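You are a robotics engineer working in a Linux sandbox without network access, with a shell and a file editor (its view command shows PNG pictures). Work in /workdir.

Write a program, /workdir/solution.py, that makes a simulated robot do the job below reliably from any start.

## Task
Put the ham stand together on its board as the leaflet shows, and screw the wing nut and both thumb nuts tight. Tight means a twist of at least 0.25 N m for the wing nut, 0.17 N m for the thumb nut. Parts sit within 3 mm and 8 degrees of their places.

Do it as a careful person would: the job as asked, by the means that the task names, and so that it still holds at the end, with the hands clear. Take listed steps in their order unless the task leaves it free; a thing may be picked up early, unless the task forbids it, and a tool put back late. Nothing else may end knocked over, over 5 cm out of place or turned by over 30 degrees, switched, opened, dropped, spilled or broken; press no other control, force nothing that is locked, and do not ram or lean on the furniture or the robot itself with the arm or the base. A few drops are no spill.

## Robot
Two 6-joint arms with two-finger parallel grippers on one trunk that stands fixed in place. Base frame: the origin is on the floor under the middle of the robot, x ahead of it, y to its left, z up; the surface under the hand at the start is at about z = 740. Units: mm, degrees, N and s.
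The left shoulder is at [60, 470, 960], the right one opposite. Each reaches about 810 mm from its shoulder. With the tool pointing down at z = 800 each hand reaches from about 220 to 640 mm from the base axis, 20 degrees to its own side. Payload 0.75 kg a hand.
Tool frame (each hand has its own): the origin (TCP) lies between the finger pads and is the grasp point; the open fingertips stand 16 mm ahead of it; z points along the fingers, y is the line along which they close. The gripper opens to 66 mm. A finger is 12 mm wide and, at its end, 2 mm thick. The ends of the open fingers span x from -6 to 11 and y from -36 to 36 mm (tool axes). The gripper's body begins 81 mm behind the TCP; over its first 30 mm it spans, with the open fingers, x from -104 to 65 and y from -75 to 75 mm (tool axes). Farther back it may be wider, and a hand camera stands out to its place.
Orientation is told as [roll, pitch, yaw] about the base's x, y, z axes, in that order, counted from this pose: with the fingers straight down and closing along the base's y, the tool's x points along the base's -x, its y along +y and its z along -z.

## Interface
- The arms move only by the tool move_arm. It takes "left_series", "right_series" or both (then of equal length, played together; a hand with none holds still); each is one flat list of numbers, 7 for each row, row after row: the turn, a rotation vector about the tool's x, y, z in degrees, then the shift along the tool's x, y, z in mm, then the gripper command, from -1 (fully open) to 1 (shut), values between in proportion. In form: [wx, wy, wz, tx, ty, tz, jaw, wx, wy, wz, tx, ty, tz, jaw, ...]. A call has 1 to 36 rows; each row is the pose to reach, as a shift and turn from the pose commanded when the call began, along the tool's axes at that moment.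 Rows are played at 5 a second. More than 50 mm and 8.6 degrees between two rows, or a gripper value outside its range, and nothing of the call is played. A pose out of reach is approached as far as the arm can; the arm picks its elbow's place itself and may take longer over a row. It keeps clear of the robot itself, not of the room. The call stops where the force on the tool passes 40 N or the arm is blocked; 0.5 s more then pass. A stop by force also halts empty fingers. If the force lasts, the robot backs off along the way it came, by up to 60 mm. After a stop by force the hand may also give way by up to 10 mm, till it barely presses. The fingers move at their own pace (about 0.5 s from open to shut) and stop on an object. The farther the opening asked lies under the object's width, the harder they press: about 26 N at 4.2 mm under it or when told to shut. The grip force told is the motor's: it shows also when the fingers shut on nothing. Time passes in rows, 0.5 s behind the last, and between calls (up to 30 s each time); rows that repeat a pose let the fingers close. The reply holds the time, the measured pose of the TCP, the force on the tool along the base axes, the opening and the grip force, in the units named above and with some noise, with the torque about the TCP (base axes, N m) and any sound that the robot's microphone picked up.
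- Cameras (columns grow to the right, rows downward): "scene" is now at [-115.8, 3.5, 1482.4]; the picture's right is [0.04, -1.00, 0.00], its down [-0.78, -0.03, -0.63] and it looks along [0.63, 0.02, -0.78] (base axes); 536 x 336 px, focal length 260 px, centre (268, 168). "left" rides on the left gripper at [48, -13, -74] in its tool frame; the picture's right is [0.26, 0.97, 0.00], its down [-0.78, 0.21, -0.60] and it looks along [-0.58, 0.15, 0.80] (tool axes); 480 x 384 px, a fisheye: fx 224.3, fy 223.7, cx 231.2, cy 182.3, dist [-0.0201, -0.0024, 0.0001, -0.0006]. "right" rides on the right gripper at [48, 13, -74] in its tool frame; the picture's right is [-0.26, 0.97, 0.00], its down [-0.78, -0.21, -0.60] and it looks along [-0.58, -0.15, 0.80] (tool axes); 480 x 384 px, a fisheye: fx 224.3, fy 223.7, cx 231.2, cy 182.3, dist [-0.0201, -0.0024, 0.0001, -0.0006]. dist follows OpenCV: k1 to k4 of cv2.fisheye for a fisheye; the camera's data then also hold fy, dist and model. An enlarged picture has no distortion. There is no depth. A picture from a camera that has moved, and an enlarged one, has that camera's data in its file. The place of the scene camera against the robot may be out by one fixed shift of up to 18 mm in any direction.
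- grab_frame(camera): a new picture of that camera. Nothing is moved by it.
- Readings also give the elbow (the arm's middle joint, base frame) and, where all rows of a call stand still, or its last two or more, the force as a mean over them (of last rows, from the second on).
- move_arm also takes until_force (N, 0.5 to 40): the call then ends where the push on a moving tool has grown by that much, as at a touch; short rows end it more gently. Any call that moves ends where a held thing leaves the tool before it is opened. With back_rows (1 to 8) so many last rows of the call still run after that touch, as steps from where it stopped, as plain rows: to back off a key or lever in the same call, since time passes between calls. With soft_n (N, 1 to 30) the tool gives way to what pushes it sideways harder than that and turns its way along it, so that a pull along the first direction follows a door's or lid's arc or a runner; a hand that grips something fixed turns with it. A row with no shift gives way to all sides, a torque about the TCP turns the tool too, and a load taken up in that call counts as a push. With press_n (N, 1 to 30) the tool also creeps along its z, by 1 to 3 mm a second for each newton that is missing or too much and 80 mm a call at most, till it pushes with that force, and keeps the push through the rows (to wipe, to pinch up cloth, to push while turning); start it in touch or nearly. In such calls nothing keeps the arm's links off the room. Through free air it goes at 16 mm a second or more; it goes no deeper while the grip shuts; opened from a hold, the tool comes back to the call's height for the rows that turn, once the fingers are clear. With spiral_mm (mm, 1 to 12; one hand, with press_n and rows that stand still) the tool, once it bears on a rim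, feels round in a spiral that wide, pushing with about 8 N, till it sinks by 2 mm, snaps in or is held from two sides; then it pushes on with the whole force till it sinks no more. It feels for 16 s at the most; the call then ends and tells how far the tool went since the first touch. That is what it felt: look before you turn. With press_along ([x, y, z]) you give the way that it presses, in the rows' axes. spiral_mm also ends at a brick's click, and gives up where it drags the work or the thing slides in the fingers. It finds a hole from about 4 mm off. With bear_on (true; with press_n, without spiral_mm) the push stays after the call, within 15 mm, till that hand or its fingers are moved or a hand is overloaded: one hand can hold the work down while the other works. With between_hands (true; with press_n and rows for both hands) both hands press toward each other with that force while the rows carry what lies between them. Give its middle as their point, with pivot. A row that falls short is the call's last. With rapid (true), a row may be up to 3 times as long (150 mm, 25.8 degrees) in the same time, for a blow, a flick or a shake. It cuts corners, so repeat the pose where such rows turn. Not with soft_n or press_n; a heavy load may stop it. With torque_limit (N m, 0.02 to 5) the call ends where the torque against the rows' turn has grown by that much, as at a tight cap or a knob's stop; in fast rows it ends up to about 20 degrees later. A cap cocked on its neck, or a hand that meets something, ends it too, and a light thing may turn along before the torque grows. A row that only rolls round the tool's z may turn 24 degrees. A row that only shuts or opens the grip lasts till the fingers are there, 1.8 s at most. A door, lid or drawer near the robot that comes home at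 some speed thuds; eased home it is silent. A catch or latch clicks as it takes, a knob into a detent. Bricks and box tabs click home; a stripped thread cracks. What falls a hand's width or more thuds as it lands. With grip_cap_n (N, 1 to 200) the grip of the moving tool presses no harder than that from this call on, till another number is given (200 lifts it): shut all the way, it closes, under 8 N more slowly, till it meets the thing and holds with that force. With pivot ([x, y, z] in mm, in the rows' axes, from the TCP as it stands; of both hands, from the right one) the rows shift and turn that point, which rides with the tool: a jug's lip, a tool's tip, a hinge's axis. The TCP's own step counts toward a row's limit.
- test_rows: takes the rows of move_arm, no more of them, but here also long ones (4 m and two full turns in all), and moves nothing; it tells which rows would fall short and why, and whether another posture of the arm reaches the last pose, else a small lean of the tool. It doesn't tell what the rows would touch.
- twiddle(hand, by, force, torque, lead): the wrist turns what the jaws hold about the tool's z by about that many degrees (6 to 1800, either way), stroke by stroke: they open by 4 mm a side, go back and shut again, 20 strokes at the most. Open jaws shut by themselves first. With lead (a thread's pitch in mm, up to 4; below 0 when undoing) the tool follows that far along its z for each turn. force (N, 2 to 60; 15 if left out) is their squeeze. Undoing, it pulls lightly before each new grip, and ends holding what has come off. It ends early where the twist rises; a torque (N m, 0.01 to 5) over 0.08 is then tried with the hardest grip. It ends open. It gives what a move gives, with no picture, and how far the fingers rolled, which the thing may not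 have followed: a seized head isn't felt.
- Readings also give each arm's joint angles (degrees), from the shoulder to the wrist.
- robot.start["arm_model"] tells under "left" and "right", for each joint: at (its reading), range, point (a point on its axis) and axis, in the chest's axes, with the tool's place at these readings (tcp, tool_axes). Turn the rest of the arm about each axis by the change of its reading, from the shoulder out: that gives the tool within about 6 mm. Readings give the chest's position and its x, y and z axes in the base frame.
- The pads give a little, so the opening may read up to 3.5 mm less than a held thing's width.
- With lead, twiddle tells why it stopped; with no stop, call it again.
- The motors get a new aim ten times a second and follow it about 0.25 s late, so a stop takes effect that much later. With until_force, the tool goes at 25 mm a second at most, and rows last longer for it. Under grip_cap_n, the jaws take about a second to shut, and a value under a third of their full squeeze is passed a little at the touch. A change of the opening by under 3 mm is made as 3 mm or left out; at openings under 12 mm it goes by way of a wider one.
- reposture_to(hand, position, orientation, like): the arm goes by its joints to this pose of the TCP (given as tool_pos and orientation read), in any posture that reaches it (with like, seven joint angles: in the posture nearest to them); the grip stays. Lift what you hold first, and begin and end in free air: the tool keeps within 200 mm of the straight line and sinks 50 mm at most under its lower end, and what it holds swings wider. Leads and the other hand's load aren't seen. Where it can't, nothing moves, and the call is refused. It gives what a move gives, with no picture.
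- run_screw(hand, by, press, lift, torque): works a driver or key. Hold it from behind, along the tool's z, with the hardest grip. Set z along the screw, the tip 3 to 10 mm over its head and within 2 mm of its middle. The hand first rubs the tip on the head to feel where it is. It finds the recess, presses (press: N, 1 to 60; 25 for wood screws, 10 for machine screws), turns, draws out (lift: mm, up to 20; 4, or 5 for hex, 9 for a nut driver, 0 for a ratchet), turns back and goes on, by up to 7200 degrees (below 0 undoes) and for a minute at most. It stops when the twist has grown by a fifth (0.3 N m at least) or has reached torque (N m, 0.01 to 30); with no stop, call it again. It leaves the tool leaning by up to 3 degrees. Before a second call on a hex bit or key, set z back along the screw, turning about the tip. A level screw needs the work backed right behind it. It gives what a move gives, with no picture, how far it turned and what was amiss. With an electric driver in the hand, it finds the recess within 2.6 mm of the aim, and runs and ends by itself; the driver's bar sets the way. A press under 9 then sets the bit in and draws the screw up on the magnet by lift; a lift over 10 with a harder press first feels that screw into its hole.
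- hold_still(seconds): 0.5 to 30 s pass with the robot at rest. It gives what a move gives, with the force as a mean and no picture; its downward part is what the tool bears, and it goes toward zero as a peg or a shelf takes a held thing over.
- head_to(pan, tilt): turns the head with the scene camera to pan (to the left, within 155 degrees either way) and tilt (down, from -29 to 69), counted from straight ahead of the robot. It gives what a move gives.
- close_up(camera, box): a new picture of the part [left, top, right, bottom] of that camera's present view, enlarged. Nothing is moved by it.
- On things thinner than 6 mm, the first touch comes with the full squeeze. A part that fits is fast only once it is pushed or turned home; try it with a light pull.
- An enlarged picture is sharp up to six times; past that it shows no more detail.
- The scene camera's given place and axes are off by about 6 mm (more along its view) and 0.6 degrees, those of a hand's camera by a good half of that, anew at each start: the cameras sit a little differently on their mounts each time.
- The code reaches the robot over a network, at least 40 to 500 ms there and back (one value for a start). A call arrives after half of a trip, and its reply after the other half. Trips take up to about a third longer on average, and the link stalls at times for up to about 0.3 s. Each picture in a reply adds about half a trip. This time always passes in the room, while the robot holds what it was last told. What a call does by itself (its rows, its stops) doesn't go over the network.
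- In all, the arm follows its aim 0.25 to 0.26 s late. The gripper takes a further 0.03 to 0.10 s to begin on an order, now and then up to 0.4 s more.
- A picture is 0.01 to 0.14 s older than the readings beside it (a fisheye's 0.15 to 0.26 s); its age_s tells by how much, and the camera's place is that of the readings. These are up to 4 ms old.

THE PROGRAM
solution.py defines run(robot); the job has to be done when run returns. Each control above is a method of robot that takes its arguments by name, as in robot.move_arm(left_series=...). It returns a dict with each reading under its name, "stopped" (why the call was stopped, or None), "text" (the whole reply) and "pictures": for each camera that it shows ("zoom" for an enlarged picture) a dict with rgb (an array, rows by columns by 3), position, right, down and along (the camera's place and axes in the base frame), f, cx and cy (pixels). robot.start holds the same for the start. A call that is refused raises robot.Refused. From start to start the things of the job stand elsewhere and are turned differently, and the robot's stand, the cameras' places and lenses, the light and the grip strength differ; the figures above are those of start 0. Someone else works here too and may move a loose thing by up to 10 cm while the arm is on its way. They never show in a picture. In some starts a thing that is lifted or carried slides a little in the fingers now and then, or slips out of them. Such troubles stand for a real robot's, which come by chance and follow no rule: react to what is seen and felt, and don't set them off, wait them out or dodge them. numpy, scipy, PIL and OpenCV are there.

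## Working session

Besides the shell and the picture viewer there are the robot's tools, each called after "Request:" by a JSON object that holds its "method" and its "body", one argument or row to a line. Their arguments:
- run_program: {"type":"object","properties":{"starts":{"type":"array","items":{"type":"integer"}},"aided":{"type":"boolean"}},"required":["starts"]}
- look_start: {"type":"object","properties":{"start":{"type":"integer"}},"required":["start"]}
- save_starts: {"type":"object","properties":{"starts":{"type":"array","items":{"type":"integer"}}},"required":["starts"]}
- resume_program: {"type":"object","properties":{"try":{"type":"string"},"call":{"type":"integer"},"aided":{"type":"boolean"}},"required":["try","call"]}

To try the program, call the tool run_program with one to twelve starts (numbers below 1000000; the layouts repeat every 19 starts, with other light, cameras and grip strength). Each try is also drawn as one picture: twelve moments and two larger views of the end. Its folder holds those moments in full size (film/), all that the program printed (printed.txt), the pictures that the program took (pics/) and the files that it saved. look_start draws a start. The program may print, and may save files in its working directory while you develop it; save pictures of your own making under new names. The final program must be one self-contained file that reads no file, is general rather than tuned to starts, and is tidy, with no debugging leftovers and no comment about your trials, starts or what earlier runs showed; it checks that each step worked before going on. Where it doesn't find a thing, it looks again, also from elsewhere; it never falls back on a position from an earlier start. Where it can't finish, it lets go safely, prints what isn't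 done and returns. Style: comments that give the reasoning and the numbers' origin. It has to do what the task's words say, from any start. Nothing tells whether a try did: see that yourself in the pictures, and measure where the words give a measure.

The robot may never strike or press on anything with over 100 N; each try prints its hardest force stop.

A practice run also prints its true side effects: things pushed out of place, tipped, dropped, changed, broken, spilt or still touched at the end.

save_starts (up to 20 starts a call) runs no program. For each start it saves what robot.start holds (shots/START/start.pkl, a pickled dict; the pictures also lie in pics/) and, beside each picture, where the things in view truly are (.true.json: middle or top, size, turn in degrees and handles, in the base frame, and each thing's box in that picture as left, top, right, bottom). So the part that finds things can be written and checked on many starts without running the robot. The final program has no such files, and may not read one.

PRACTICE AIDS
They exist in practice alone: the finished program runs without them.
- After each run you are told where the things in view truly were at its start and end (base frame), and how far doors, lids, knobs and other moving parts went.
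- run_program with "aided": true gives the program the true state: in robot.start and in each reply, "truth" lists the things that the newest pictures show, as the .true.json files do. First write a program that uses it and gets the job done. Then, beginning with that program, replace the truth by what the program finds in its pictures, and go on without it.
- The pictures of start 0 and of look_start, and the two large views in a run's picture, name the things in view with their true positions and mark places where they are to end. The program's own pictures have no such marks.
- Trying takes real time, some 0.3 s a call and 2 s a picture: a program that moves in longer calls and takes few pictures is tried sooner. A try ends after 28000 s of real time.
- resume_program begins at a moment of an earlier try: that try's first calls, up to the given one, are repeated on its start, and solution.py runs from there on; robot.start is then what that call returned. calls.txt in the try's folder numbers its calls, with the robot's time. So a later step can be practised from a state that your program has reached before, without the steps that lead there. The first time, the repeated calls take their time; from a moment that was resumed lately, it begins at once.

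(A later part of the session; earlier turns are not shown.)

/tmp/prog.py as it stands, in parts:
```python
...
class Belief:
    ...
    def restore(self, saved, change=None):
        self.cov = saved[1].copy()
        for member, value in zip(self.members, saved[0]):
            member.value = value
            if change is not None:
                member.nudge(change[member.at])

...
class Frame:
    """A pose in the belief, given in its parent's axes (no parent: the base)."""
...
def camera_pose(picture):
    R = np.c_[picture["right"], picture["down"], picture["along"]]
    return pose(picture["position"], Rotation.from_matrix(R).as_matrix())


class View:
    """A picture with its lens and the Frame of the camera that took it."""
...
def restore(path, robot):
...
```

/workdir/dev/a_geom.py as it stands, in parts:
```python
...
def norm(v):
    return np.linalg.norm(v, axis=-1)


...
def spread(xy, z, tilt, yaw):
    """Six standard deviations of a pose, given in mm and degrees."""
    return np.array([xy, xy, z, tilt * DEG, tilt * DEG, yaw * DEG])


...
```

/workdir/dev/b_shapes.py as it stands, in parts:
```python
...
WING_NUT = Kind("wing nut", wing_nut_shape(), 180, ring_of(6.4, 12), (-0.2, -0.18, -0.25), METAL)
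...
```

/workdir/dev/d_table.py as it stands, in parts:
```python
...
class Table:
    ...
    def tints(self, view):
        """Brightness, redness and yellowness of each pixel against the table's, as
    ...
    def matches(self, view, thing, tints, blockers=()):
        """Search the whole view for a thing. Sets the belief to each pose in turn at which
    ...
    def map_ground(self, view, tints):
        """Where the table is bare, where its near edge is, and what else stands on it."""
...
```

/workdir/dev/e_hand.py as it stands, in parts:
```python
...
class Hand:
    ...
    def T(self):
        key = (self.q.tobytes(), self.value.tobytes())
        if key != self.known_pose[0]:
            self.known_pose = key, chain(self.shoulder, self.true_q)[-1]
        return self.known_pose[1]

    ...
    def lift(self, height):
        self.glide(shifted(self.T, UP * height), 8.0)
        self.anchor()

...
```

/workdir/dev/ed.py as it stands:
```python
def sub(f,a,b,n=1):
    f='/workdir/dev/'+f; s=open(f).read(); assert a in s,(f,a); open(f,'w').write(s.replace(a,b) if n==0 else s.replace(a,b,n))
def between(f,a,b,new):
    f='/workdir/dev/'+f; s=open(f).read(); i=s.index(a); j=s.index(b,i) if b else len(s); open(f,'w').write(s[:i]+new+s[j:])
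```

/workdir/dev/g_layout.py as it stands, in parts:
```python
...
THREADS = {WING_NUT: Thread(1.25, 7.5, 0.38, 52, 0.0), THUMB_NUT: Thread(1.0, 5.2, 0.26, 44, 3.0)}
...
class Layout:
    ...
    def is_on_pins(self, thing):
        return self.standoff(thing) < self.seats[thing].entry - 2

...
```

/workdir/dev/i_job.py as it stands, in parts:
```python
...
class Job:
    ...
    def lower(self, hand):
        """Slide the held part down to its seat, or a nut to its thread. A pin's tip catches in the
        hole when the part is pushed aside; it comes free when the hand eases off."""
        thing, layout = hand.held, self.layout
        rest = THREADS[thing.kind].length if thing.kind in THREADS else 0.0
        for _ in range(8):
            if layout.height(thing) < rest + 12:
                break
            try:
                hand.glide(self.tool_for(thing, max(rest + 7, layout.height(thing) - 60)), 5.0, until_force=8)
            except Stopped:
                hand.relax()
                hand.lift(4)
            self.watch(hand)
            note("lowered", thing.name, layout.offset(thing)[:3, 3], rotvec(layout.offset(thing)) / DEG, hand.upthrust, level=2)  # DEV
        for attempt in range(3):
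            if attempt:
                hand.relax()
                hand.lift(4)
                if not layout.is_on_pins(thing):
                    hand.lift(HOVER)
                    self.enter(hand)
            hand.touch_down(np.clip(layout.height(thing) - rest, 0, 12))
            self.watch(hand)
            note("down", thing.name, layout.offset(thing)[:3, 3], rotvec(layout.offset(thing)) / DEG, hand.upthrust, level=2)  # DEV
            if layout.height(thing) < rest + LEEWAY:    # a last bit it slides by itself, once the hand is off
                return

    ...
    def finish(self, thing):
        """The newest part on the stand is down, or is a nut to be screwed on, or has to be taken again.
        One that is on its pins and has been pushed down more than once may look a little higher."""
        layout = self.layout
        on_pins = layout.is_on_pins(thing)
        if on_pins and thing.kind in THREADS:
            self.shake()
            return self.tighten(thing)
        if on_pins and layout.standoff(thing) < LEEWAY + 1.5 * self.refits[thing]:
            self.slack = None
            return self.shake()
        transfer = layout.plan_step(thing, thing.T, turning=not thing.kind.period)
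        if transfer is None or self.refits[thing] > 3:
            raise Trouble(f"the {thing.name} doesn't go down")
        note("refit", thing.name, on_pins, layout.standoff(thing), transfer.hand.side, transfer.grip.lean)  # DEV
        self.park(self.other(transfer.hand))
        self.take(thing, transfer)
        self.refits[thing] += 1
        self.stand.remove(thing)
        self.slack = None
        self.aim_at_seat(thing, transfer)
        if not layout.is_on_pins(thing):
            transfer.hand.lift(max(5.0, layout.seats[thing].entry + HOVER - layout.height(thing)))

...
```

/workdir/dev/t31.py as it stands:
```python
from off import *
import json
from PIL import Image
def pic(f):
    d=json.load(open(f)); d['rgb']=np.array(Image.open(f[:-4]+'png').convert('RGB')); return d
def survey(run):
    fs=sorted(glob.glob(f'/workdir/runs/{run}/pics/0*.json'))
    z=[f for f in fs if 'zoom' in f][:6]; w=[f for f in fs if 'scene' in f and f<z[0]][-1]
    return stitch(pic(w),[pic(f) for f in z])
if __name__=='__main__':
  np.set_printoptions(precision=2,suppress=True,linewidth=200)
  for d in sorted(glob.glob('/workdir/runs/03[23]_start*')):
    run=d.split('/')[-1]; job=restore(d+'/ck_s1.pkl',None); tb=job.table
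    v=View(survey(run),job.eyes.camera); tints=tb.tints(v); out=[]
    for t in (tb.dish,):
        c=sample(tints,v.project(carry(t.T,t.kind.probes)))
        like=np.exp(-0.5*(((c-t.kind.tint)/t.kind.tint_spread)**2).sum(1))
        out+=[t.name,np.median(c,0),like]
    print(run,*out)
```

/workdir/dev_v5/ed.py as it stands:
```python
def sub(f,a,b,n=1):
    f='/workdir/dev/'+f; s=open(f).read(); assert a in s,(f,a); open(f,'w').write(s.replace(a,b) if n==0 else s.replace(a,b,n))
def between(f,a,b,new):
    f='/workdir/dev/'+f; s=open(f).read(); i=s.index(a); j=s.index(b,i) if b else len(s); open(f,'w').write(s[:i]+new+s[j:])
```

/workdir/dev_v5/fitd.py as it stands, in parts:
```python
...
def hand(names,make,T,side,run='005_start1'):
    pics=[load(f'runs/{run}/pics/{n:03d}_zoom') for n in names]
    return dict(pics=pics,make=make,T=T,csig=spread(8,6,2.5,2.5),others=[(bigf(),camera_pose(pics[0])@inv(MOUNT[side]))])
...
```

```bash
cd /workdir/dev; cat t30.py; cat dry.sh; cat t13.py; cat off.py; grep -h "fitted" ../runs/03[23]_start*/log.txt | grep -i "nut" | cut -c1-140 | head -80
```

```text
import re,glob,collections,numpy as np,sys
np.set_printoptions(precision=1,suppress=True)
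for key in ('fitted','report'):
  H=collections.defaultdict(list)
  for f in sum([glob.glob(f'/workdir/runs/{r}_start*/log.txt') for r in sys.argv[1:]],[]):
    if 'start71' in f and ('032' in f or '033' in f): continue
    for l in open(f):
        m=re.search(key+r' ([a-z ]+?) ([\d.]+ )?\[(.*?)\] \[?(.*?)\]?$',l)
        if m:
            p=np.array(m[3].split(),float); r=np.array(m[4].split(),float)
            H[m[1]].append((np.hypot(*p[:2]),p[2],np.hypot(*r[:2]) if len(r)==3 else r[0],float(m[2] or 0)))
  for n,h in H.items():
    h=np.array(h); print(key,f'{n:10s}',len(h),'xy',np.percentile(h[:,0],[50,90,100]),'z',np.percentile(h[:,1],[0,50,90,100]),'tilt',np.percentile(h[:,2],[50,100]),'sup',np.percentile(h[:,3],[0,50])*100)
#!/bin/bash
cd /workdir/dev; s=$1; shift; a=(); b=(); for n in "$@"; do if [ ${#a[@]} -le ${#b[@]} ]; then a+=($n); else b+=($n); fi; done
python3 t13.py $s ${a[@]} > /tmp/a.txt 2>&1 & sleep 1; python3 t13.py $s ${b[@]} > /tmp/b.txt 2>&1; wait
cat /tmp/a.txt /tmp/b.txt | sort -n | sed 's/\. / /g; s/\.\]/]/g; s/ 740\]/]/g; s/  */ /g; s/\[ /[/g' | cut -c1-330
# dry run of Job.advance over the layouts
from off import *
import time
np.set_printoptions(precision=0,suppress=True,linewidth=200)
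class R: pass
def desc(t): return f"{t.hand.side[0]}{t.grip.lean}w{t.grip.width}{'n' if t.grip.opening==t.grip.width+8 and t.grip.width<58 else ''}c{t.cost:.0f}"
def make(n):
    Ts,C,P=pickle.load(open(f'/tmp/found{n}.pkl','rb'));robot=R();robot.start=pickle.load(open(f'/workdir/shots/{n}/start.pkl','rb'))
    prog.Eyes.__init__=lambda *a:None
    job=Job(robot);cam=Frame(job.belief,C,spread(1,1,.1,.1));v=View(P,cam);tb=job.table
    for t,T in zip(tb.things,Ts): t.value=T;t.found=True
    tb.board.value[2,3]=TABLE_Z
    tb.map_ground(v,tb.tints(v))
    for h in job.hands: h.take_reading(pose((250,560*h.sign,1100),DOWN)); h.trusted=True
    return job,v
def dry(n,shake=0):
    job,v=make(n);tb,L=job.table,job.layout;out=[];t0=time.time();rng=np.random.default_rng(shake)
    def follow(h,way): h.take_reading(chain(h.shoulder,way[-1])[-1])
    Hand.follow=follow
    def lift(h,d): h.take_reading(shifted(h.T,UP*d)); out.append('^') if d==45 else 0
    Hand.lift=lift
    def fetch(thing,tr):
        h,g=tr.hand,tr.grip;out.append(f"{thing.name[:3]}:{desc(tr)}"+('' if tr.to_seat else f'{tr.target[:3,3]}'))
        job.park(job.other(h));h.opening=h.width=g.opening;h.transfer=tr
        job.travel(h,shifted(g.onto(thing.T),UP*(g.rise+LOOK_HEIGHT)));h.take_reading(shifted(thing.T@g.pose,UP*35))
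        thing.put(inv(g.pose),np.zeros(6),h);h.held=thing;h.width=g.width;h.shut=True;job.ready.discard(thing)
        if tr.to_seat: thing.turn(-yaw_of(inv(L.seat_pose(thing,planned=True))@tr.target))
    def let(h,T,parent=None):
        th=h.held;h.held=None;h.take_reading(shifted(T@inv(th.value),UP*(h.transfer.grip.rise+15)));th.put(inv(parent.T)@T if parent else T,np.zeros(6),parent);h.opening=h.width=h.transfer.grip.opening;h.shut=False
    def set_down(h):
        job.travel(h,shifted(h.transfer.target,UP*35)@inv(h.held.value));let(h,shifted(h.transfer.target,rng.normal(0,2,3)*(1,1,0)*bool(shake)))
    def fit(h):
        th=h.held;job.bring(h);let(h,L.seat_pose(th),L.seats[th].base);job.stand.append(th)
        if th.kind in THREADS:
            T=job.turning_pose(h,th);m=min(joint_margin(joint_angles(h.shoulder,shifted(T,UP*z))) for z in(0,25))/DEG
            if m<8: out.append(f'MARGIN{m:.0f}')
    def drag():
        d=L.plan_drag()
        if not d: raise Trouble('drag NONE')
        g=L.way.pop(0);out.append('drag:'+'+'.join(map(desc,d))+f'{g[:2,3]}{yaw_of(g)/DEG:.0f}')
        for tr in d:
            tr.hand.opening=tr.hand.width=tr.grip.opening;job.travel(tr.hand,shifted(tb.board.T@tr.grip.pose,UP*(tr.grip.rise+LOOK_HEIGHT)))
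        tb.board.value=g@(flat(*rng.normal(0,3,2),0,rng.normal(0,.7*DEG)) if shake else np.eye(4))
        for tr in d: tr.hand.take_reading(shifted(tb.board.T@tr.grip.pose,UP*35))
    job.draw_near=lambda t:None; job.eyes.look_at=lambda *a:0
    job.fetch,job.set_down,job.fit,job.drag_board,job.watch=fetch,set_down,fit,drag,lambda h:0
    L.plan_board();job.oriented=True
    try:
        for _ in range(60):
            if len(job.stand)==10: break
            job.advance()
        else: out.append('LOOP')
    except Trouble as e: out.append(f'TROUBLE {e}')
    print(n,f'{time.time()-t0:.0f}s',*out,flush=True)
    return job,v
if __name__=='__main__':
    for n in sys.argv[2:]: dry(int(n),int(sys.argv[1]))
# offline access to the built program
import os,sys,pickle
os.environ['OMP_NUM_THREADS']=os.environ['OPENBLAS_NUM_THREADS']='1'
import glob
src=''.join(open(f).read() for f in sorted(glob.glob('/workdir/dev/[a-k]_*.py')))+open('/workdir/dev/z_dev.py').read()
open('/tmp/prog.py','w').write(src); sys.path.insert(0,'/tmp')
import prog
prog.note=lambda *a,**k:None
from prog import *
 262  461.8   782   fitted wing nut [-0.02 -0.14  7.38] [  -0.38   -0.82 -178.05]
 585 1130.7  1787   fitted thumb nut [-0.47  0.21  5.5 ] [  1.13  -0.69 179.24]
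 721 1414.8  2287   fitted thumb nut [-0.1  -0.07  5.56] [   1.51   -0.79 -179.39]
 238  481.6   791   fitted wing nut [-0.08  0.18  7.76] [  -1.4    -0.71 -178.28]
 571 1258.1  1913   fitted thumb nut [-0.34  0.14  5.71] [  1.54  -0.96 179.8 ]
 705 1576.8  2437   fitted thumb nut [-0.09 -0.11  5.72] [  1.29  -1.   179.25]
 232  435.8   744   fitted wing nut [-0.28 -0.03  7.48] [  -1.75   -1.26 -178.43]
 555 1139.6  1809   fitted thumb nut [ 0.16 -0.66  5.62] [  -0.92    0.35 -179.63]
 694 1423.2  2294   fitted thumb nut [ 0.26 -0.03  5.47] [   1.25   -1.2  -179.96]
 293  570.4   941   fitted wing nut [-0.06  0.07  7.14] [  -1.1     0.16 -178.53]
 633 1384.4  2107   fitted thumb nut [-0.34 -0.21  5.7 ] [  -1.32    0.45 -179.23]
 782 1710.7  2637   fitted thumb nut [-0.2  -0.08  5.72] [  1.02  -1.81 179.22]
 282  467.4   830   fitted wing nut [-0.07 -0.3   7.53] [  -1.38   -0.38 -178.38]
 361  683.1  1051   fitted wing nut [-0.04  0.12  6.88] [  -0.39   -1.01 -179.74]
 231  442.9   746   fitted wing nut [-0.37 -0.02  7.31] [  -2.21   -0.17 -177.33]
 566 1177.0  1849   fitted thumb nut [-0.15 -0.06  5.51] [  0.28  -0.   179.75]
 698 1476.0  2369   fitted thumb nut [0.01 0.11 5.67] [  0.65  -0.94 179.46]
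 309  547.4   886   fitted wing nut [-0.29  0.02  7.63] [  -0.76   -0.39 -176.61]
 673 1289.2  2023   fitted thumb nut [-0.7  -0.16  5.06] [  1.59  -0.01 179.92]
 846 1630.9  2575   fitted thumb nut [-0.06  0.1   5.71] [  1.1   -0.5  179.94]
 306  487.5   839   fitted wing nut [ 0.6  -0.41  7.53] [   2.65   -0.27 -175.79]
 697 1246.2  2022   fitted thumb nut [-0.05  0.25  5.97] [  -0.96    0.64 -179.61]
 849 1533.8  2528   fitted thumb nut [-0.17 -0.45  5.71] [  1.38  -1.29 179.93]
 291  577.7   949   fitted wing nut [-0.25 -0.12  7.48] [  -1.19   -1.   -178.17]
 645 1405.8  2165   fitted thumb nut [0.23 0.1  5.71] [   0.88   -0.73 -179.89]
 793 1745.4  2735   fitted thumb nut [-0.22 -0.04  5.26] [  -0.76   -1.13 -179.36]
 292  515.8   885   fitted wing nut [-0.44  0.1   7.71] [  -1.76   -1.23 -175.15]
 613 1201.2  1924   fitted thumb nut [-0.2   0.01  5.8 ] [  1.25  -0.78 179.84]
 758 1497.9  2430   fitted thumb nut [0.05 0.09 5.7 ] [  1.61  -1.5  179.42]
 250  434.1   757   fitted wing nut [-0.04 -0.28  7.36] [  0.87   0.16 179.75]
 523  971.0  1593   fitted thumb nut [-0.28 -0.12  5.99] [  -0.79    0.62 -179.06]
 701 1307.6  2198   fitted thumb nut [0.21 0.12 5.17] [   1.2     0.16 -179.71]
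 434  778.7  1197   fitted wing nut [ 0.14 -0.33  7.23] [   0.39   -0.61 -178.06]
 637 1140.7  1799   fitted thumb nut [0.03 0.23 6.58] [   0.84   -1.1  -178.48]
 769 1426.6  2303   fitted thumb nut [ 0.   -0.48  6.69] [ -0.95  -1.78 179.79]
 232  385.8   691   fitted wing nut [ 0.35 -0.18  7.65] [   1.53    0.98 -178.93]
 551 1003.3  1643   fitted thumb nut [-0.54  0.15  5.7 ] [  2.14  -2.6  179.84]
 688 1279.3  2149   fitted thumb nut [0.03 0.16 5.82] [  0.9   -0.52 176.9 ]
 251  408.4   735   fitted wing nut [-0.19  0.1   7.68] [  -0.54   -0.83 -175.23]
 569 1050.8  1769   fitted thumb nut [ 0.   -0.09  6.11] [ -1.17   0.99 179.68]
 699 1315.8  2254   fitted thumb nut [0.13 0.33 5.81] [  -0.28    2.35 -179.96]
 256  563.6   911   fitted wing nut [-0.31  0.35  6.62] [   0.18   -0.38 -166.68]
 579 1387.7  2105   fitted thumb nut [ 0.02 -0.19  5.73] [  -1.81    0.2  -178.7 ]
 734 1779.0  2740   fitted thumb nut [-0.12 -0.45  5.52] [  -0.71    1.3  -179.35]
 266  480.6   816   fitted wing nut [-0.15  0.07  7.45] [  -0.59   -1.19 -177.26]
 584 1128.2  1809   fitted thumb nut [-0.26 -0.26  5.54] [  1.1   -0.63 179.9 ]
 732 1419.4  2306   fitted thumb nut [ 0.29 -0.16  5.58] [  -0.9     2.2  -179.29]
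 302  495.1   865   fitted wing nut [ 0.34 -0.2   7.36] [   2.39    0.38 -175.42]
 620 1202.6  1961   fitted thumb nut [-0.32  0.02  5.46] [  0.91  -0.15 179.55]
 766 1503.1  2465   fitted thumb nut [ 0.19 -0.1   5.64] [   1.19   -1.59 -179.89]
 452  828.0  1277   fitted wing nut [0.13 0.13 7.16] [   0.23   -0.91 -156.65]
 652 1166.7  1856   fitted thumb nut [-0.01  0.78  6.86] [   1.64   -1.58 -179.69]
 803 1487.9  2392   fitted thumb nut [ 0.08 -0.75  6.99] [  0.01  -2.2  179.24]
 251  403.4   720   fitted wing nut [0.3  0.02 7.24] [   2.19   -0.74 -167.  ]
 582 1035.9  1697   fitted thumb nut [ 0.1  -0.31  5.72] [  -1.67    0.33 -178.95]
 724 1304.7  2183   fitted thumb nut [0.04 0.27 5.56] [  -1.67    0.46 -179.49]
 306  500.8   853   fitted wing nut [-0.18 -0.13  7.48] [  -2.43   -0.91 -176.98]
 671 1216.1  1967   fitted thumb nut [ 0.07 -0.44  5.39] [  0.79   0.46 179.94]
 810 1481.0  2421   fitted thumb nut [ 0.24 -0.06  5.61] [ -1.58   1.32 179.8 ]
 302  496.0   865   fitted wing nut [-0.1  -0.26  7.59] [  -1.21   -0.72 -174.43]
 643 1232.8  2006   fitted thumb nut [-0.47  0.17  6.24] [   1.07   -1.36 -179.48]
 794 1554.9  2544   fitted thumb nut [-0.03 -0.25  5.45] [  -0.66   -0.72 -179.71]
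```

```bash
cd /workdir/dev; cat d_table.py
```

```text
# ---------------------------------------------------------------------------
# The things on the table, and finding them
# ---------------------------------------------------------------------------
TABLE_AREA = (190, 700), (-660, 700)    # x and y: what the two hands can reach of it


class Thing(Frame):
    def __init__(self, belief, kind):
        super().__init__(belief, flat(), np.zeros(6))
        self.kind, self.shape, self.name = kind, kind.shape, kind.name
        self.found = False
        self.origin = None      # where it lay before a hand last fetched it

    @property
    def middle(self):
        return carry(self.T, UP * min(self.kind.height, 60) / 2)


class Body:
    """Something that only hides or is in the way."""

    def __init__(self, T, shape, veil=0.0):
        self.T, self.shape, self.veil = T, shape, veil


def stitch(whole, tiles):
    """One large picture from enlarged ones, each brought to the exposure of the whole view."""
    def mapping(p, f, cx, cy):
        k = f / p["f"]
        return np.array([[k, 0, cx - 0.5 - k * (p["cx"] - 0.5)], [0, k, cy - 0.5 - k * (p["cy"] - 0.5)]])

    f = min(p["f"] for p in tiles)
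    first = np.min([-np.array([p["cx"], p["cy"]]) * f / p["f"] for p in tiles], axis=0)
    last = np.max([(p["rgb"].shape[1::-1] - np.array([p["cx"], p["cy"]])) * f / p["f"] for p in tiles], axis=0)
    size = (last - first).astype(int)
    rgb = np.zeros((size[1], size[0], 3), np.float32)
    for p in tiles:
        same = cv2.warpAffine(whole["rgb"], mapping(whole, p["f"], p["cx"], p["cy"]), p["rgb"].shape[1::-1],
                              borderMode=cv2.BORDER_REPLICATE)
        matched = (p["rgb"] * same.mean((0, 1)) / p["rgb"].mean((0, 1))).astype(np.float32)
        cv2.warpAffine(matched, mapping(p, f, *-first), tuple(size), rgb, cv2.INTER_LINEAR, cv2.BORDER_TRANSPARENT)
    return dict(tiles[0], rgb=rgb, f=f, cx=-first[0], cy=-first[1])


def table_grid(step):
    (x0, x1), (y0, y1) = TABLE_AREA
    x, y = np.mgrid[x0:x1:step, y0:y1:step]
    return np.dstack([x, y, np.full(x.shape, TABLE_Z)])


class Table:
    def __init__(self, belief):
        self.belief = belief
        self.board, *self.trays = (Thing(belief, kind) for kind in (BOARD, TRAY, TRAY))
        self.upright, self.arm, self.dish, self.cradle, self.yoke, self.bar, self.wing_nut, *self.nuts = (
            Thing(belief, kind)
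            for kind in (UPRIGHT, ARM, DISH, CRADLE, YOKE, BAR, WING_NUT, THUMB_NUT, THUMB_NUT))
        # Large things first: what they cover and hide is then known for the small ones.
        self.bare, self.clutter, self.edge = None, [], TABLE_AREA[0][0]
        self.things = [m for m in belief.members if isinstance(m, Thing)]

    @property
    def known(self):
        return [t for t in self.things if t.found]

    def ground(self, points):
        """The height of what there is to stand on at these places."""
        z = np.full(len(points), TABLE_Z)
        for thing, half, top in [(t, (116, 96), TRAY_FLOOR) for t in self.trays] + [(self.board, (220, 75), BOARD_TOP)]:
            if thing.found:
                z[(abs(carry(inv(thing.T), points)[:, :2]) < half).all(1)] = TABLE_Z + top
        return z

    def tints(self, view):
        """Brightness, redness and yellowness of each pixel against the table's, as
        logarithms. Light and colour cast cancel out of them."""
        points = table_grid(12).reshape(-1, 3)
        uv = view.project(points[self.ground(points) == TABLE_Z])
        samples = view.colour(uv[view.contains(uv)]) + 5
        wood = samples[samples[:, 0] / samples[:, 2] > 1.4]     # the trays and the floor are greyer
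        wood = wood if len(wood) > 20 else samples
        ratio = np.log((view.rgb + 5) / np.median(wood[wood[:, 0] >= np.median(wood[:, 0]) * 0.7], axis=0))
        return np.dstack([ratio.mean(2), ratio[..., 0] - ratio[..., 1], ratio[..., 1] - ratio[..., 2]])

    @staticmethod
    def covered(view, things):
        """The pixels that these things cover."""
        mask = np.zeros(view.size[::-1], np.uint8)
        for thing in things:
            for corners in thing.shape.corners:
                uv = view.project(carry(thing.T, corners))
                cv2.fillConvexPoly(mask, cv2.convexHull(np.clip(uv, -2000, 4000).round().astype(np.int32)), 1)
        return mask > 0

    def beside_rim(self, points, within):
        near = np.zeros(len(points), bool)
        for tray in self.trays:
            if tray.found:
                near |= abs((abs(carry(inv(tray.T), points)[:, :2]) - (117, 97)).max(1)) < within
        return near

    def candidates(self, view, thing, likeness, step, count=40):
        """Poses at which both the colour and the outline of the thing show."""
        kind, eye = thing.kind, view.camera.T[:3, 3]
        places = table_grid(step).reshape(-1, 3)
        places[:, 2] = self.ground(places) + (HOLDER[2, 3] - TRAY_FLOOR) * (kind is YOKE)
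        uv = view.project(places + UP * kind.probes[:, 2].mean())
        keep = view.contains(uv)
        if kind in (TRAY, BOARD):
            keep &= places[:, 2] == TABLE_Z
        if kind.is_small:       # it is all edges: plain places can be left out
            keep &= sample(cv2.blur(view.response(0).max(0), (15, 15)), uv) > 0.12
        for other in self.known + (self.clutter if kind.is_small else []):
            keep &= other.shape.distance(carry(inv(other.T), places + 7 * UP)) > 0
        places = places[keep]
        stances = [(flat(yaw=yaw), places) for yaw in np.arange(0, kind.period + 1e-6, step / kind.radius)]
        if kind.is_small:       # and it may lean on a tray's rim
            leaning = places[self.beside_rim(places, kind.radius + 3)]
            stances += [(flat(yaw=yaw) @ kind.resting((0, 25, 0)), leaning) for yaw in np.arange(24) * 15 * DEG]
        results = []
        for turn, places in stances:
            colour = sample(likeness, view.project(places[:, None] + carry(turn, kind.probes))).mean(1)
            likely = np.flatnonzero(colour > 0.25)
            bands = places[likely, 1] // 250    # within a band the same edges face the camera
            for band in np.unique(bands):
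                some = likely[bands == band]
                own_eye = carry(inv(turn), eye - places[some].mean(0))
                points, tangents, _ = kind.shape.edges(own_eye, kind.radius / 8)
                shown = ~kind.shape.hides(own_eye, points, -0.25)
                points, tangents = carry(turn, points[shown]), tangents[shown] @ turn[:3, :3].T
                typical = places[some].mean(0) + points
                along = view.project(typical + tangents) - view.project(typical)
                reach = int(np.clip(0.6 * step * np.median(norm(along)), 1, 10))
                outline = view.score(view.project(places[some, None] + points), along[:, ::-1] * (1, -1), reach)
                merit = outline.mean(1) * (1 + colour[some])
                results += [(merit[k], shifted(turn, places[some[k]])) for k in np.argsort(-merit)[:12]]
        chosen, ends = [], kind.radius * np.array([(1, 0, 0), (0, 0, 1)])
        for _, T in sorted(results, key=lambda r: -r[0]):
            if len(chosen) < count and all(norm(carry(T, ends) - carry(U, ends)).max() > 2.5 * step for U in chosen):
                chosen.append(T)
        return chosen

    def suppose(self, view, thing, T, step):
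        """Let the thing be where the view shows the pose T, give or take a step."""
        askew = thing.kind.radius < 50 and self.beside_rim(T[None, :3, 3], thing.kind.radius + 3)[0]
        turn = step / thing.kind.radius / DEG * bool(thing.kind.period)
        thing.put(T, spread(40, 0.6, 4, turn) if askew else spread(40, 0.4, 0.2, turn))
        across = np.linalg.svd([T[:3, 3] - view.camera.T[:3, 3]])[2][1:]
        twist = thing.jacobian() - view.camera.jacobian()
        self.belief.measure(across @ motion_of(T[:3, 3]) @ twist, np.zeros(2), [0.7 * step] * 2)

    def matches(self, view, thing, tints, blockers=()):
        """Search the whole view for a thing. Sets the belief to each pose in turn at which
        it seems to show, and yields. The likeliest come first."""
        kind, others = thing.kind, self.known + list(blockers)
        likeness = np.exp(-0.5 * (((tints - kind.tint) / kind.tint_spread) ** 2).sum(2)).astype(np.float32)
        standing = [t for t in others if t not in self.trays and t is not self.board]
        likeness[self.covered(view, standing)] = 0.25
        step = np.clip(kind.radius / 10, 2.5, 12.0)
        before, fits, offered = self.belief.save(), [], []
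        candidates = self.candidates(view, thing, likeness, step)
        for k, T in enumerate(candidates, 1):
            self.suppose(view, thing, T, step)
            for seen in fit_edges(self.belief, [view], [thing], others + [thing]):
                colour = sample(likeness, view.project(carry(thing.T, kind.probes))).mean()
                shown = len(seen.points) / len(Sighting(view, thing, [thing]).points)
                quality = seen.matched.mean() * min(1.0, 0.6 + 0.8 * colour) * min(1.0, 0.6 + 0.6 * shown)
                fits.append((quality, self.belief.save()))
            fits.sort(key=lambda fit: fit[0])
            # A faint thing may rank behind many strong edges, so a poor fit waits till all are tried.
            least = 0.48 if k == len(candidates) else 0.65 if k >= 6 else np.inf
            while fits and fits[-1][0] > least:
                note("find", thing.name, round(fits[-1][0], 2), k, level=2)  # DEV
                self.belief.restore(fits.pop()[1])
                if all(max(gap(thing.T, other)) > 5 for other in offered):
                    offered.append(thing.T)
                    yield
            self.belief.restore(before)

    def map_ground(self, view, tints):
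        """Where the table is bare, where its near edge is, and what else stands on it."""
        grid = table_grid(5)
        uv = view.project(grid)
        light, red, yellow = np.moveaxis(sample(cv2.blur(tints, (3, 3)), uv), -1, 0)
        wood = (light > -0.55) & (abs(red) < 0.08) & (abs(yellow) < 0.12) & view.contains(uv)
        self.bare = cv2.distanceTransform(np.pad(wood, 1).astype(np.uint8), cv2.DIST_L2, 5)[1:-1, 1:-1] * 5
        middle = abs(grid[0, :, 1]) < 150
        self.edge = grid[int(np.median((wood & (light > -0.3))[:, middle].argmax(0))), 0, 0] + 2
        # Pale things behind the work rise from where they meet the table: behind the board
        # the leaflet (265 high), beside it the wash basket (80 high).
        pale = (yellow < -0.13) & (light > -0.9) & ~sample(self.covered(view, self.known), uv)
        pale = cv2.morphologyEx(pale.astype(np.uint8), cv2.MORPH_OPEN, np.ones((5, 5), np.uint8)) > 0
        pale &= np.cumsum(wood, axis=0) > 8     # with table before it, unlike the floor beside
        wall = Shape()
        for first in range(0, grid.shape[1], 8):
            foot = grid[:, first:first + 8][pale[:, first:first + 8]]
            if len(foot):
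                x, y = foot[:, 0].min(), foot[foot[:, 0] < foot[:, 0].min() + 150, 1]
                height = 270 if abs(y.mean() - self.board.T[1, 3]) < 290 else 82
                wall.box((x - 8, x + 150), (y.min() - 10, y.max() + 10), (TABLE_Z, TABLE_Z + height))
        self.clutter = [Body(np.eye(4), wall)] if wall.solids else []

    def free_places(self, room):
        """Places on the bare table or a tray's floor with so much level room about them."""
        places = table_grid(5)[::3, ::3].reshape(-1, 3)
        places[:, 2] = self.ground(places)
        on_table = (places[:, 2] == TABLE_Z) & (self.bare[::3, ::3].ravel() > room)
        on_tray = (places[:, 2] == TABLE_Z + TRAY_FLOOR) & ~self.beside_rim(places, room + 3)
        return places[on_table | on_tray]

    def is_level(self, points):
        """Whether the ground under all these points is of one height, off the rims and the edge."""
        return np.ptp(self.ground(points)) == 0 and not self.beside_rim(points, 8).any() and points[:, 0].min() > self.edge + 10


def sample(image, uv):
    u, v = np.moveaxis(np.clip(np.round(uv), 0, np.array(image.shape[1::-1]) - 1).astype(int), -1, 0)
    return image[v, u]
```

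```bash
cd /workdir/dev; python3 - <<'EOF'
from ed import *
sub('i_job.py','''        on_pins = layout.is_on_pins(thing)
        if on_pins and thing.kind in THREADS:''','''        on_pins = layout.is_on_pins(thing) or self.turns[thing] > 1
        if on_pins and thing.kind in THREADS:''')
sub('i_job.py','''        if not layout.is_on_pins(thing):
            transfer.hand.lift(max(5.0''','''        if not on_pins:
            transfer.hand.lift(max(5.0''')
EOF
cat > t32.py <<'EOF'
from t31 import *
import time
np.set_printoptions(precision=0,suppress=True,linewidth=200)
for run in sys.argv[1:]:
    old=restore(f'/workdir/runs/{run}/ck_s1.pkl',None)
    b=Belief(); tb=Table(b); P=survey(run); cam=Frame(b,camera_pose(P),spread(12,12,.6,.6)); v=View(P,cam); tints=tb.tints(v); t0=time.time(); out=[]
    for t,o in zip(tb.things,old.table.things):
        if t.kind.is_small: tb.map_ground(v,tints)
        for _ in tb.matches(v,t,tints):
            t.found=True; break
        out.append(f"{t.name[:4]}{t.found*1} {min(norm(t.T[:3,3]-q.T[:3,3]) for q in old.table.things if q.kind.name==t.kind.name):.0f}")
        if t.kind is WING_NUT: out.append(str(t.T[:3,3]))
    print(run,*out,f'{time.time()-t0:.0f}s',flush=True)
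EOF
(python3 t32.py 033_start88 033_start71 033_start90 > /tmp/a.txt 2>&1 &) ; sleep 1; python3 t32.py 033_start86 033_start70 033_start99 ; sleep 5; cat /tmp/a.txt; grep -i "wing" ../runs/033_start88/log.txt | head -5
```

```text
033_start86 boar1 8 tray1 9 tray1 5 upri1 6 arm1 7 dish1 6 crad1 6 yoke1 6 clam1 3 wing1 290 [436. 367. 746.] thum1 3 thum1 3 17s
033_start70 boar1 13 tray1 11 tray1 10 upri1 9 arm1 9 dish1 10 crad1 10 yoke1 9 clam1 14 wing1 13 [453. 305. 746.] thum1 14 thum1 14 18s
033_start99 boar1 5 tray1 5 tray1 3 upri1 2 arm1 3 dish1 3 crad1 7 yoke1 6 clam1 8 wing1 5 [421. 459. 746.] thum1 9 thum1 9 17s
033_start88 boar1 5 tray1 6 tray1 4 upri1 2 arm1 3 dish1 2 crad1 7 yoke1 4 clam1 6 wing1 274 [481. 417. 744.] thum1 6 thum1 7 17s
033_start71 boar1 5 tray1 5 tray1 15 upri1 17 arm1 11 dish1 11 crad1 5 yoke1 10 clam1 15 wing1 6 [467. 309. 746.] thum1 18 thum1 18 17s
033_start90 boar1 10 tray1 9 tray1 5 upri1 4 arm1 3 dish1 4 crad1 9 yoke1 9 clam1 13 wing1 9 [478. 302. 746.] thum1 14 thum1 15 17s
  11   12.0   128     find wing nut 0.69
  11   12.0   128     found wing nut True [687. 215. 740.]
 224  365.1   664       v146 left 0.26 wing nut:32:0.26 moved [1.25 0.39]
 224  365.1   665       v147 left 0.61 wing nut:33:0.61 moved [15.96  9.98]
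 224  365.1   665   TROUBLE no hand can take the wing nut to its place []
```

```bash
cd /workdir/dev; cat e_hand.py
```

```text
# ---------------------------------------------------------------------------
# The arms. Link lengths and limits are those of robot.start["arm_model"].
# ---------------------------------------------------------------------------
AXES = np.array([(0, 0, 1), (0, 1, 0), (0, 1, 0), (1, 0, 0), (0, 1, 0), (1, 0, 0)], float)
LINKS = np.array([(0, 0, 0), (0, 0, 0), (59.55, 0, 300), (200, 0, 0), (100, 0, 0), (104.7, 0, 0)])
FLANGE_TO_TCP = pose((95.05, 0, 0), rot((0, 90 * DEG, 0)))
UPPER_ARM, FOREARM, WRIST_TO_TCP = norm(LINKS[2]), 300.0, 199.75
# Kept off the stops, off the stretched elbow (-79) and off the straight wrist (0).
LOWEST, HIGHEST = np.radians([(-120, -95, -62, -150, 12, -170), (120, 64, 82, 150, 120, 170)])
DOWN = np.diag([-1.0, 1.0, -1.0])   # the tool's axes at orientation [0, 0, 0]
FULL_OPENING, FINGERTIP = 66.0, 15.6
PAD_X = 3.5     # the middle of the fingertips lies so far off the tool's z axis
# Measured by moving each joint to and fro: it stops short of its aim by FRICTION
# and hangs beyond it by SAG.
FRICTION = np.radians([0.28, 0.58, 0.38, 0.13, 0.1, 0.27])
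SAG = np.radians([0.0, 0.35, 0.1, 0.0, 0.1, 0.0])
WIND_BACK = np.radians([0.6, 0.8, 0.7, 0.8, 0.8, 1.2])     # enough to take up each joint's slack
JOINT_PACE = np.radians([3.5, 3.5, 3.5, 6, 6, 7])          # in one row of a free move


def chain(shoulder, q):
    """The frames of the six links, then the tool's."""
    frames = [pose(shoulder)]
    for axis, link, angle in zip(AXES, LINKS, q):
        frames.append(frames[-1] @ pose(link, rot(axis * angle)))
    return frames[1:] + [frames[-1] @ FLANGE_TO_TCP]


def joint_angles(shoulder, T):
    """The joint angles for a tool pose, elbow up. Out of reach gives the stretched arm."""
    wrist = T[:3, 3] - WRIST_TO_TCP * T[:3, 2] - shoulder
    d, offset = norm(wrist), np.arctan2(LINKS[2, 0], LINKS[2, 2])
    at_shoulder = np.arccos(np.clip((UPPER_ARM ** 2 + d ** 2 - FOREARM ** 2) / (2 * UPPER_ARM * d), -1, 1))
    at_elbow = np.arccos(np.clip((UPPER_ARM ** 2 + FOREARM ** 2 - d ** 2) / (2 * UPPER_ARM * FOREARM), -1, 1))
    q0 = np.arctan2(wrist[1], wrist[0])
    q1 = np.pi / 2 - np.arctan2(wrist[2], norm(wrist[:2])) - at_shoulder - offset
    q2 = np.pi / 2 + offset - at_elbow
    M = (rot(UP * q0) @ rot((0, q1 + q2, 0))).T @ T[:3, :3] @ FLANGE_TO_TCP[:3, :3].T
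    return np.array([q0, q1, q2, np.arctan2(M[1, 0], -M[2, 0]), np.arccos(np.clip(M[0, 0], -1, 1)),
                     np.arctan2(M[0, 1], M[0, 2])])


def joint_margin(q):
    return min((q - LOWEST).min(), (HIGHEST - q).min())


def joint_line(start, goal, fineness=1):
    n = int(fineness * (abs(goal - start) / JOINT_PACE).max()) + 1
    return [start + (goal - start) * (k + 1) / n for k in range(n)]


def finger_corners(opening, side, depths):
    """A finger is a wedge; these slopes were fitted to its outline in the hand's camera."""
    return [(x, side * (opening / 2 + y), FINGERTIP - d)
            for d in depths for x in (-1.3 - 0.34 * d, 9.0 + 0.185 * d) for y in (0.088 * d - 0.06, 1.21 + 0.467 * d)]


def fingertips_shape(opening):
    s = Shape()
    for side in (-1, 1):
        corners = finger_corners(opening, side, (0, 24))
        s.solid(corners)
        for a, b in ((0, 2), (2, 3), (0, 4), (3, 7)):   # the edges of its outline
            s.line(corners[a], corners[b], 0.15)
    return s


# The gripper's body as boxes in the tool's axes: rail, hand camera, bracket, motor.
GRIPPER_BOXES = (((-34, 34), (-75, 75), (-120, -81)), ((34, 62), (-26, 26), (-125, -62)),
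                 ((-104, -34), (-28, 28), (-150, -81)), ((-30, 30), (-30, 30), (-200, -120)))


def gripper_shape(opening):
    s = Shape()
    for side in (-1, 1):
        s.solid(finger_corners(opening, side, (0, 55)))
        s.box((-18, 18), side * (opening / 2 + np.array([0, 28])), (-81, FINGERTIP - 55))
    for box in GRIPPER_BOXES[:1] + GRIPPER_BOXES[2:]:
        s.box(*box)
    return s


class Trouble(Exception):
    """A step didn't work out; it may on another try."""


class Stopped(Trouble):
    """A move ended early: the arm met something, or lost what it held."""


class Hand:
    """An arm as a frame of the belief. Its states are the errors of its joint readings:
    a fixed offset, a give under its own weight, and a rest that changes as it moves."""
    OFFSET = np.radians([1.5, 0.8, 0.8, 3.2, 2.2, 3.0])
    GIVE = np.radians([0.4, 0.4])
    REST = np.radians([0.1, 0.1, 0.12, 0.25, 0.25, 0.3])

    def __init__(self, robot, belief, side):
        self.robot, self.side, self.sign = robot, side, 1 if side == "left" else -1
        start = robot.start
        self.shoulder = np.add(start["chest position"], start["arm_model"][side]["point"][1])
        self.value, self.q, self.known_pose = np.zeros(14), None, (None, None)
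        belief.enrol(self, np.r_[self.OFFSET, self.GIVE, self.REST])
        self.read(start)
        # The errors turn the tool by degrees, but shift the fingertips by some millimetres only.
        belief.measure(motion_of(self.T[:3, 3]) @ self.jacobian(), np.zeros(3), (7, 7, 4))
        self.aim, self.way = self.reading, np.zeros(6)
        self.opening, self.shut = FULL_OPENING, False
        self.held, self.transfer = None, None
        self.trusted = False    # whether its errors have been learnt, with no cause for doubt since
        self.shunned = []       # tool poses at which a grip went wrong
        self.mount = inv(self.reading) @ camera_pose(start["pictures"][side])
        self.camera = Frame(belief, self.mount, spread(2.5, 3.4, 0.35, 0.35), parent=self)
        self.fingers, self.gripper = (Frame(belief, np.eye(4), np.zeros(6), parent=self) for _ in range(2))
        self.lens = View(start["pictures"][side], self.camera)

    def nudge(self, d):
        self.value = self.value + d

    def mistrust(self, share):
        self.belief.fade(self.at[:6], 1.0, share * self.OFFSET)

    def error_basis(self, q):
        """How the joints' errors follow from the states; the give goes with each lever."""
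        fore = np.cos(q[1] + q[2])
        levers = np.zeros((6, 2))
        levers[1, 0], levers[2, 1] = 0.6 * fore + 0.8 * np.sin(q[1] + 0.2), fore
        return np.c_[np.eye(6), levers, np.eye(6)]

    @property
    def true_q(self):
        return self.q + self.error_basis(self.q) @ self.value

    @property
    def T(self):
        key = (self.q.tobytes(), self.value.tobytes())
        if key != self.known_pose[0]:
            self.known_pose = key, chain(self.shoulder, self.true_q)[-1]
        return self.known_pose[1]

    def jacobian(self):
        frames = chain(self.shoulder, self.true_q)
        turns = np.array([F[:3, :3] @ axis for F, axis in zip(frames, AXES)])
        twists = np.c_[np.cross([F[:3, 3] for F in frames[:6]], turns), turns].T
        J = np.zeros((6, len(self.belief.cov)))
        J[:, self.at] = twists @ self.error_basis(self.q)
        return J

    def joints_for(self, T):
        """What the joints will read when the tool truly is at T."""
        q = joint_angles(self.shoulder, T)
        return q - self.error_basis(q) @ self.value

    def read(self, reply):
        turn = Rotation.from_euler("xyz", reply[self.side + "_orientation"], degrees=True).as_matrix()
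        self.width, self.upthrust = reply[self.side + "_grip_width"], reply[self.side + "_ft_force"][2]
        self.take_reading(pose(reply[self.side + "_tool_pos"], turn @ DOWN))

    def take_reading(self, T):
        q = joint_angles(self.shoulder, T)
        if self.q is not None:      # the rest is new after a move of some 30 degrees
            keep = np.exp(-(abs(q - self.q) + 0.3 * abs(q - self.q).max()) / (30 * DEG))
            self.belief.fade(self.at[8:], keep, self.REST * np.sqrt(1 - keep ** 2))
            self.value = np.r_[self.value[:8], self.value[8:] * keep]
        self.reading, self.q = T, q

    def bodies(self):
        """What of this arm may hide things from a camera."""
        frames, forearm = chain(self.shoulder, self.true_q), Shape()
        forearm.box((-30, 320), (-32, 32), (-32, 32))
        self.gripper.shape, self.gripper.veil = gripper_shape(self.width), 1.5
        return [self.gripper, Body(frames[2], forearm, 5.0)]

    # --- Motion. The robot doesn't tell its aim, so it is tracked here. ---
    def aims_along(self, path):
        """Aims that lead each joint by its friction, in the way that it moves."""
        aims, last = [], self.q
        for q in path:
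            moving = abs(q - last) > 0.1 * DEG
            self.way, last = np.where(moving, np.sign(q - last), self.way), np.where(moving, q, last)
            aims.append(chain(self.shoulder, q + self.way * FRICTION - SAG)[-1])
        return aims

    def downward(self, T):
        """The way that each joint turns as the tool sinks from this pose."""
        return np.where(self.joints_for(shifted(T, -UP)) >= self.joints_for(T), 1.0, -1.0)

    def aim_at_rest(self, way):
        """The aim that has just brought the joints here, each in this way."""
        return chain(self.shoulder, self.q + way * FRICTION - SAG)[-1]

    def rows_through(self, aims, pace):
        """Fill in rows so that none is longer than pace mm or pace / 5 degrees."""
        rows, last = [], self.aim
        for aim in aims:
            mm, degrees = gap(last, aim)
            n = int(max(mm / pace, degrees / min(8.0, 1 + pace / 5))) + 1
            rows += [between(last, aim, (k + 1) / n) for k in range(n)]
            last = aim
        return rows

    @property
    def jaw(self):
        return 1.0 if self.shut else 1 - 2 * self.opening / FULL_OPENING

    def series(self, rows):
        steps = [inv(self.aim) @ row for row in rows]
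        return [float(x) for D in steps for x in (*rotvec(D) / DEG, *D[:3, 3], self.jaw)]

    def account(self, reply, aim):
        """Take in the reply to a move toward this aim; a stop puts the aim where the tool is."""
        self.read(reply)
        self.aim = self.reading if reply["stopped"] else aim
        if reply["stopped"]:
            self.way = np.zeros(6)

    def anchor(self, share=1.0):
        """At rest in free air the aim leads the reading by the friction: let the tracked aim
        agree with that. Whatever a move fell short by is thus made up for in the next."""
        self.aim = between(self.aim, self.aim_at_rest(self.way), share)

    def play(self, aims, pace=30.0, **options):
        return play_together({self: aims}, pace, **options)

    def work_jaws(self, shut):
        self.shut = shut
        try:
            self.play([self.aim] * 2)
        except Stopped:     # a stop halts the fingers, too
            self.play([self.aim] * 2)

    def grip(self):
        self.work_jaws(True)

    def release(self):
        self.work_jaws(False)

    def relax(self):
        """Aim at where the tool is, with no lead: it then pushes on nothing and stays put."""
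        self.way = np.zeros(6)
        self.play(self.aims_along([self.q]))

    def roll(self, degrees, pace=23.0, shift=(0, 0, 0), pivot=0.0, **options):
        """Shift the aim, then turn the tool by pace degrees in a row, about a line that lies
        pivot mm off its z axis. Returns whether the call ended at the torque limit."""
        turns = np.linspace(0, degrees, int(abs(degrees) / pace) + 2)
        first = pose(self.aim[:3, :3].T @ shift)
        steps = [(turn, first @ flat(pivot, yaw=turn * DEG) @ flat(-pivot)) for turn in (*turns, degrees)]
        series = [float(x) for turn, D in steps for x in (0, 0, turn, *D[:3, 3], self.jaw)]
        reply = self.robot.move_arm(**{self.side + "_series": series}, **options)
        self.account(reply, self.aim @ steps[-1][1])
        note("roll", round(degrees), "q5", self.q[5] / DEG, "at", self.T[:3, 3], "F", reply[self.side + "_ft_force"], "M", reply[self.side + "_wrist_torque"], "w", self.width, reply[self.side + "_finger_force"], level=2)  # DEV
        if reply["stopped"]:
            self.relax()
        return "torque" in (reply["stopped"] or "")

    def follow(self, way):
        """Go through these true joint angles, halting at each so as not to cut the corner."""
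        path = [q for a, b in zip(way, way[1:]) for q in joint_line(a, b) + [b]]
        self.play(self.aims_along([q - self.error_basis(q) @ self.value for q in path + path[-1:]]), 48.0)
        self.anchor()

    def line(self, start, goal, step):
        n = int(max(gap(start, goal)[0] / step, gap(start, goal)[1] / 5)) + 1
        return [self.joints_for(between(start, goal, (k + 1) / n)) for k in range(n)]

    def glide(self, goal, pace=15.0, start=None, **options):
        """Move the tool along a straight line."""
        path = self.line(self.T if start is None else start, goal, 0.9 * pace)
        return self.play(self.aims_along(path), pace, **options)

    def sink(self, depth, pace, **options):
        """Lower the aim straight down. No joint is led anew, so none jumps sideways."""
        return self.play([shifted(self.aim, UP * -depth)], pace, **options)

    def touch_down(self, height):
        """Sink by about height, until the tool trails its aim by 3.5 mm: a push of some 5 N.
        After a lift the aim first has to cross the joints' friction, which is no touch."""
        start = self.T[2, 3] + np.clip(self.aim[2, 3] - self.aim_at_rest(self.downward(self.T))[2, 3], 0, 8)
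        aimed = 0.0
        for step in [start - self.T[2, 3] + height + 3.0] + [3.0] * 6:
            self.sink(step, 4.0)
            aimed += step
            note("touch", aimed, start - self.T[2, 3], self.upthrust, level=2)  # DEV
            if aimed - (start - self.T[2, 3]) > 3.5:
                return
        raise Trouble("nothing met the hand on its way down")

    def lift(self, height):
        self.glide(shifted(self.T, UP * height), 8.0)
        self.anchor()

    def arrive(self, goal, rise=0.0, tolerance=0.6, tries=4):
        """Come down to a pose exactly, from rise mm above it.

        Friction leaves a plain move some millimetres off, but the same approach repeats to
        half a millimetre if every joint comes from the same side. So the joints are wound
        back, the approach is rehearsed, and what it missed by is added to the next."""
        top, way = shifted(goal, UP * rise), self.downward(goal)
        for attempt in range(tries):
            over = self.joints_for(top)
            path = self.line(self.T, top, 12)[:-1] if gap(self.T, top)[0] > 12 else []
            path += [over - way * WIND_BACK * share for share in (1, 1, 0.67, 0.33, 0)]
            aims = self.aims_along(path + (self.line(top, goal, 6) if rise else []))
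            self.play(aims + aims[-1:], 20.0)
            if self.T[2, 3] - goal[2, 3] > 3 and self.upthrust > 9:     # in free air it reads under 5 N
                raise Stopped("something is in the way")
            miss = self.miss(goal)
            self.anchor(1.0 if miss > 2 else 0.5)   # half of a small miss is mere scatter
            note("arrive", self.side, (self.T[:3, 3] - goal[:3, 3]).round(1), round(gap(self.T, goal)[1], 2), self.upthrust, level=2)  # DEV
            if miss < tolerance:
                break
        return miss

    def miss(self, goal):
        """How far the fingertips, or the underside of what they hold, are off their place. Less
        counts where the jaws will centre a thing anyway, and in the height of a part over its pins."""
        point = self.held.value[:3, 3] if self.held else UP * FINGERTIP
        off = carry(self.T, point) - carry(goal, point)
        off = off * (1, 1, 0.3) if self.held else off @ goal[:3, :3] * (1, 0.6, 0.8)
        return norm(off) + 0.2 * gap(self.T, goal)[1]


def play_together(aims, pace, **options):
    """Play the hands' aims, in as many calls as it takes. Returns the last reply."""
    rows = {hand: hand.rows_through(poses, pace) for hand, poses in aims.items()}
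    count = max(map(len, rows.values()))
    rows = {hand: r + r[-1:] * (count - len(r)) for hand, r in rows.items()}
    done = 0
    while done < count:
        n = 1   # a call has 36 rows at most, and its turns must stay under a half turn
        while n < min(36, count - done) and all(gap(h.aim, r[done + n])[1] < 165 for h, r in rows.items()):
            n += 1
        series = {hand.side + "_series": hand.series(r[done:done + n]) for hand, r in rows.items()}
        reply = next(iter(aims)).robot.move_arm(**series, **options)
        done += n
        for hand, r in rows.items():
            hand.account(reply, r[done - 1])
        if reply["stopped"]:
            raise Stopped(reply["stopped"])
    return reply
```

```bash
cd /workdir/dev; grep -i "wing" ../runs/033_start86/log.txt | head -12 | cut -c1-160; grep -i "wing" ../layouts.txt | sed -n '11p;13p' | cut -c1-200; time ./dry.sh 1 14 12 13 18
```

```text
  11   12.4   135     find wing nut 0.65
  11   12.4   135     found wing nut True [672. 205. 740.]
 253  418.2   743       v168 left 0.16 wing nut:189:0.16 moved [5.22 1.09]
 253  418.2   744       v169 left 0.36 wing nut:204:0.36 moved [ 8.84 24.72]
 253  418.2   744   TROUBLE no hand can take the wing nut to its place []
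 270  427.0   761       v175 scene 0.20 wing nut:69:0.20 moved [0.44 0.04]
 270  427.0   762       v176 scene 0.35 wing nut:68:0.35 moved [9.85 2.87]
 272  427.0   772     find wing nut 0.73
 272  427.0   772     found wing nut True [435. 364. 746.]
 273  427.0   777   fetch wing nut left lean 0 w 17 cost 4.00 [435. 364. 746.] to [320. 178. 929.]
 275  444.6   781       v181 left 0.84 wing nut:353:0.84 moved [1.82 2.9 ]
 277  447.9   785       v182 left 0.82 wing nut:378:0.82 moved [0.28 0.17]
   wing nut [426, 364, 756] [41, 17, 20] -46 0 [746.0, 766.0] s
   wing nut [482, 417, 752] [41, 17, 20] -26 24 [734.0, 771.0] s
12 47s drag:l55w8c4+r0w8c2[308 75]-90 cra:r0w44c4 dis:l0w58c2 upr:l0w40c1 arm:l0w40c3 win:l-12w3.2c6[430 420 746] win:l0w17c4 cla:r0w20nc9[289 12 770] cla:l0w20c4[385 405 746] thu:r0w24c4[263 12 770] thu:l0w24c3[505 390] thu:r12w24c4[263 12 770] thu:l0w24c3[385 450 746] yok:r45w11c2 cla:l0w20c2 thu:l0w24c2 thu:l0w24c3
13 51s thu:r12w24c4[445 -585 ] drag:l55w8c4+r0w8c2[291 -48]-90 cra:r12w44c4 dis:l0w58c2 upr:l0w40c1 arm:l0w40c3 win:l0w17c4 thu:r0w24c4[272 -106 770] thu:l-12w24c6[400 225 746] thu:r0w24c3[246 -106 770] thu:l-12w24c6[400 270 746] yok:r30w11c2 cla:r36w20c4 thu:l0w24c3 thu:l0w24c3
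14 12s drag:l15w8c6+r55w8c8[421 -50]54 cra:r0w44c5[295 30] cra:l0w44c5 dis:l24w58c4 upr:l0w40c1[280 0] upr:r0w40c1 arm:l0w40c3[310 60] arm:r-12w40c4 win:l0w41c4[265 0] win:r0w17c4 yok:r30w11c2 cla:r0w20c4 thu:r0w24c3 thu:r0w24c3
18 49s drag:l55w8c4+r0w8c2[313 62]-91 cra:r12w44c4 dis:l0w58c2 upr:l0w40c1 arm:l0w40c3 win:l0w17c6 cla:r0w20c7[293 -1 770] cla:l0w20c4[385 450 746] thu:r12w24c5[267 -1 770] thu:l0w24c3[505 345] thu:r12w24c4[267 -1 770] thu:l0w24c3[505 390] yok:r45w11c2 cla:l0w20c2 thu:l0w24c3 thu:l0w24c2
real	1m37.503s
user	2m39.480s
sys	0m0.233s
```

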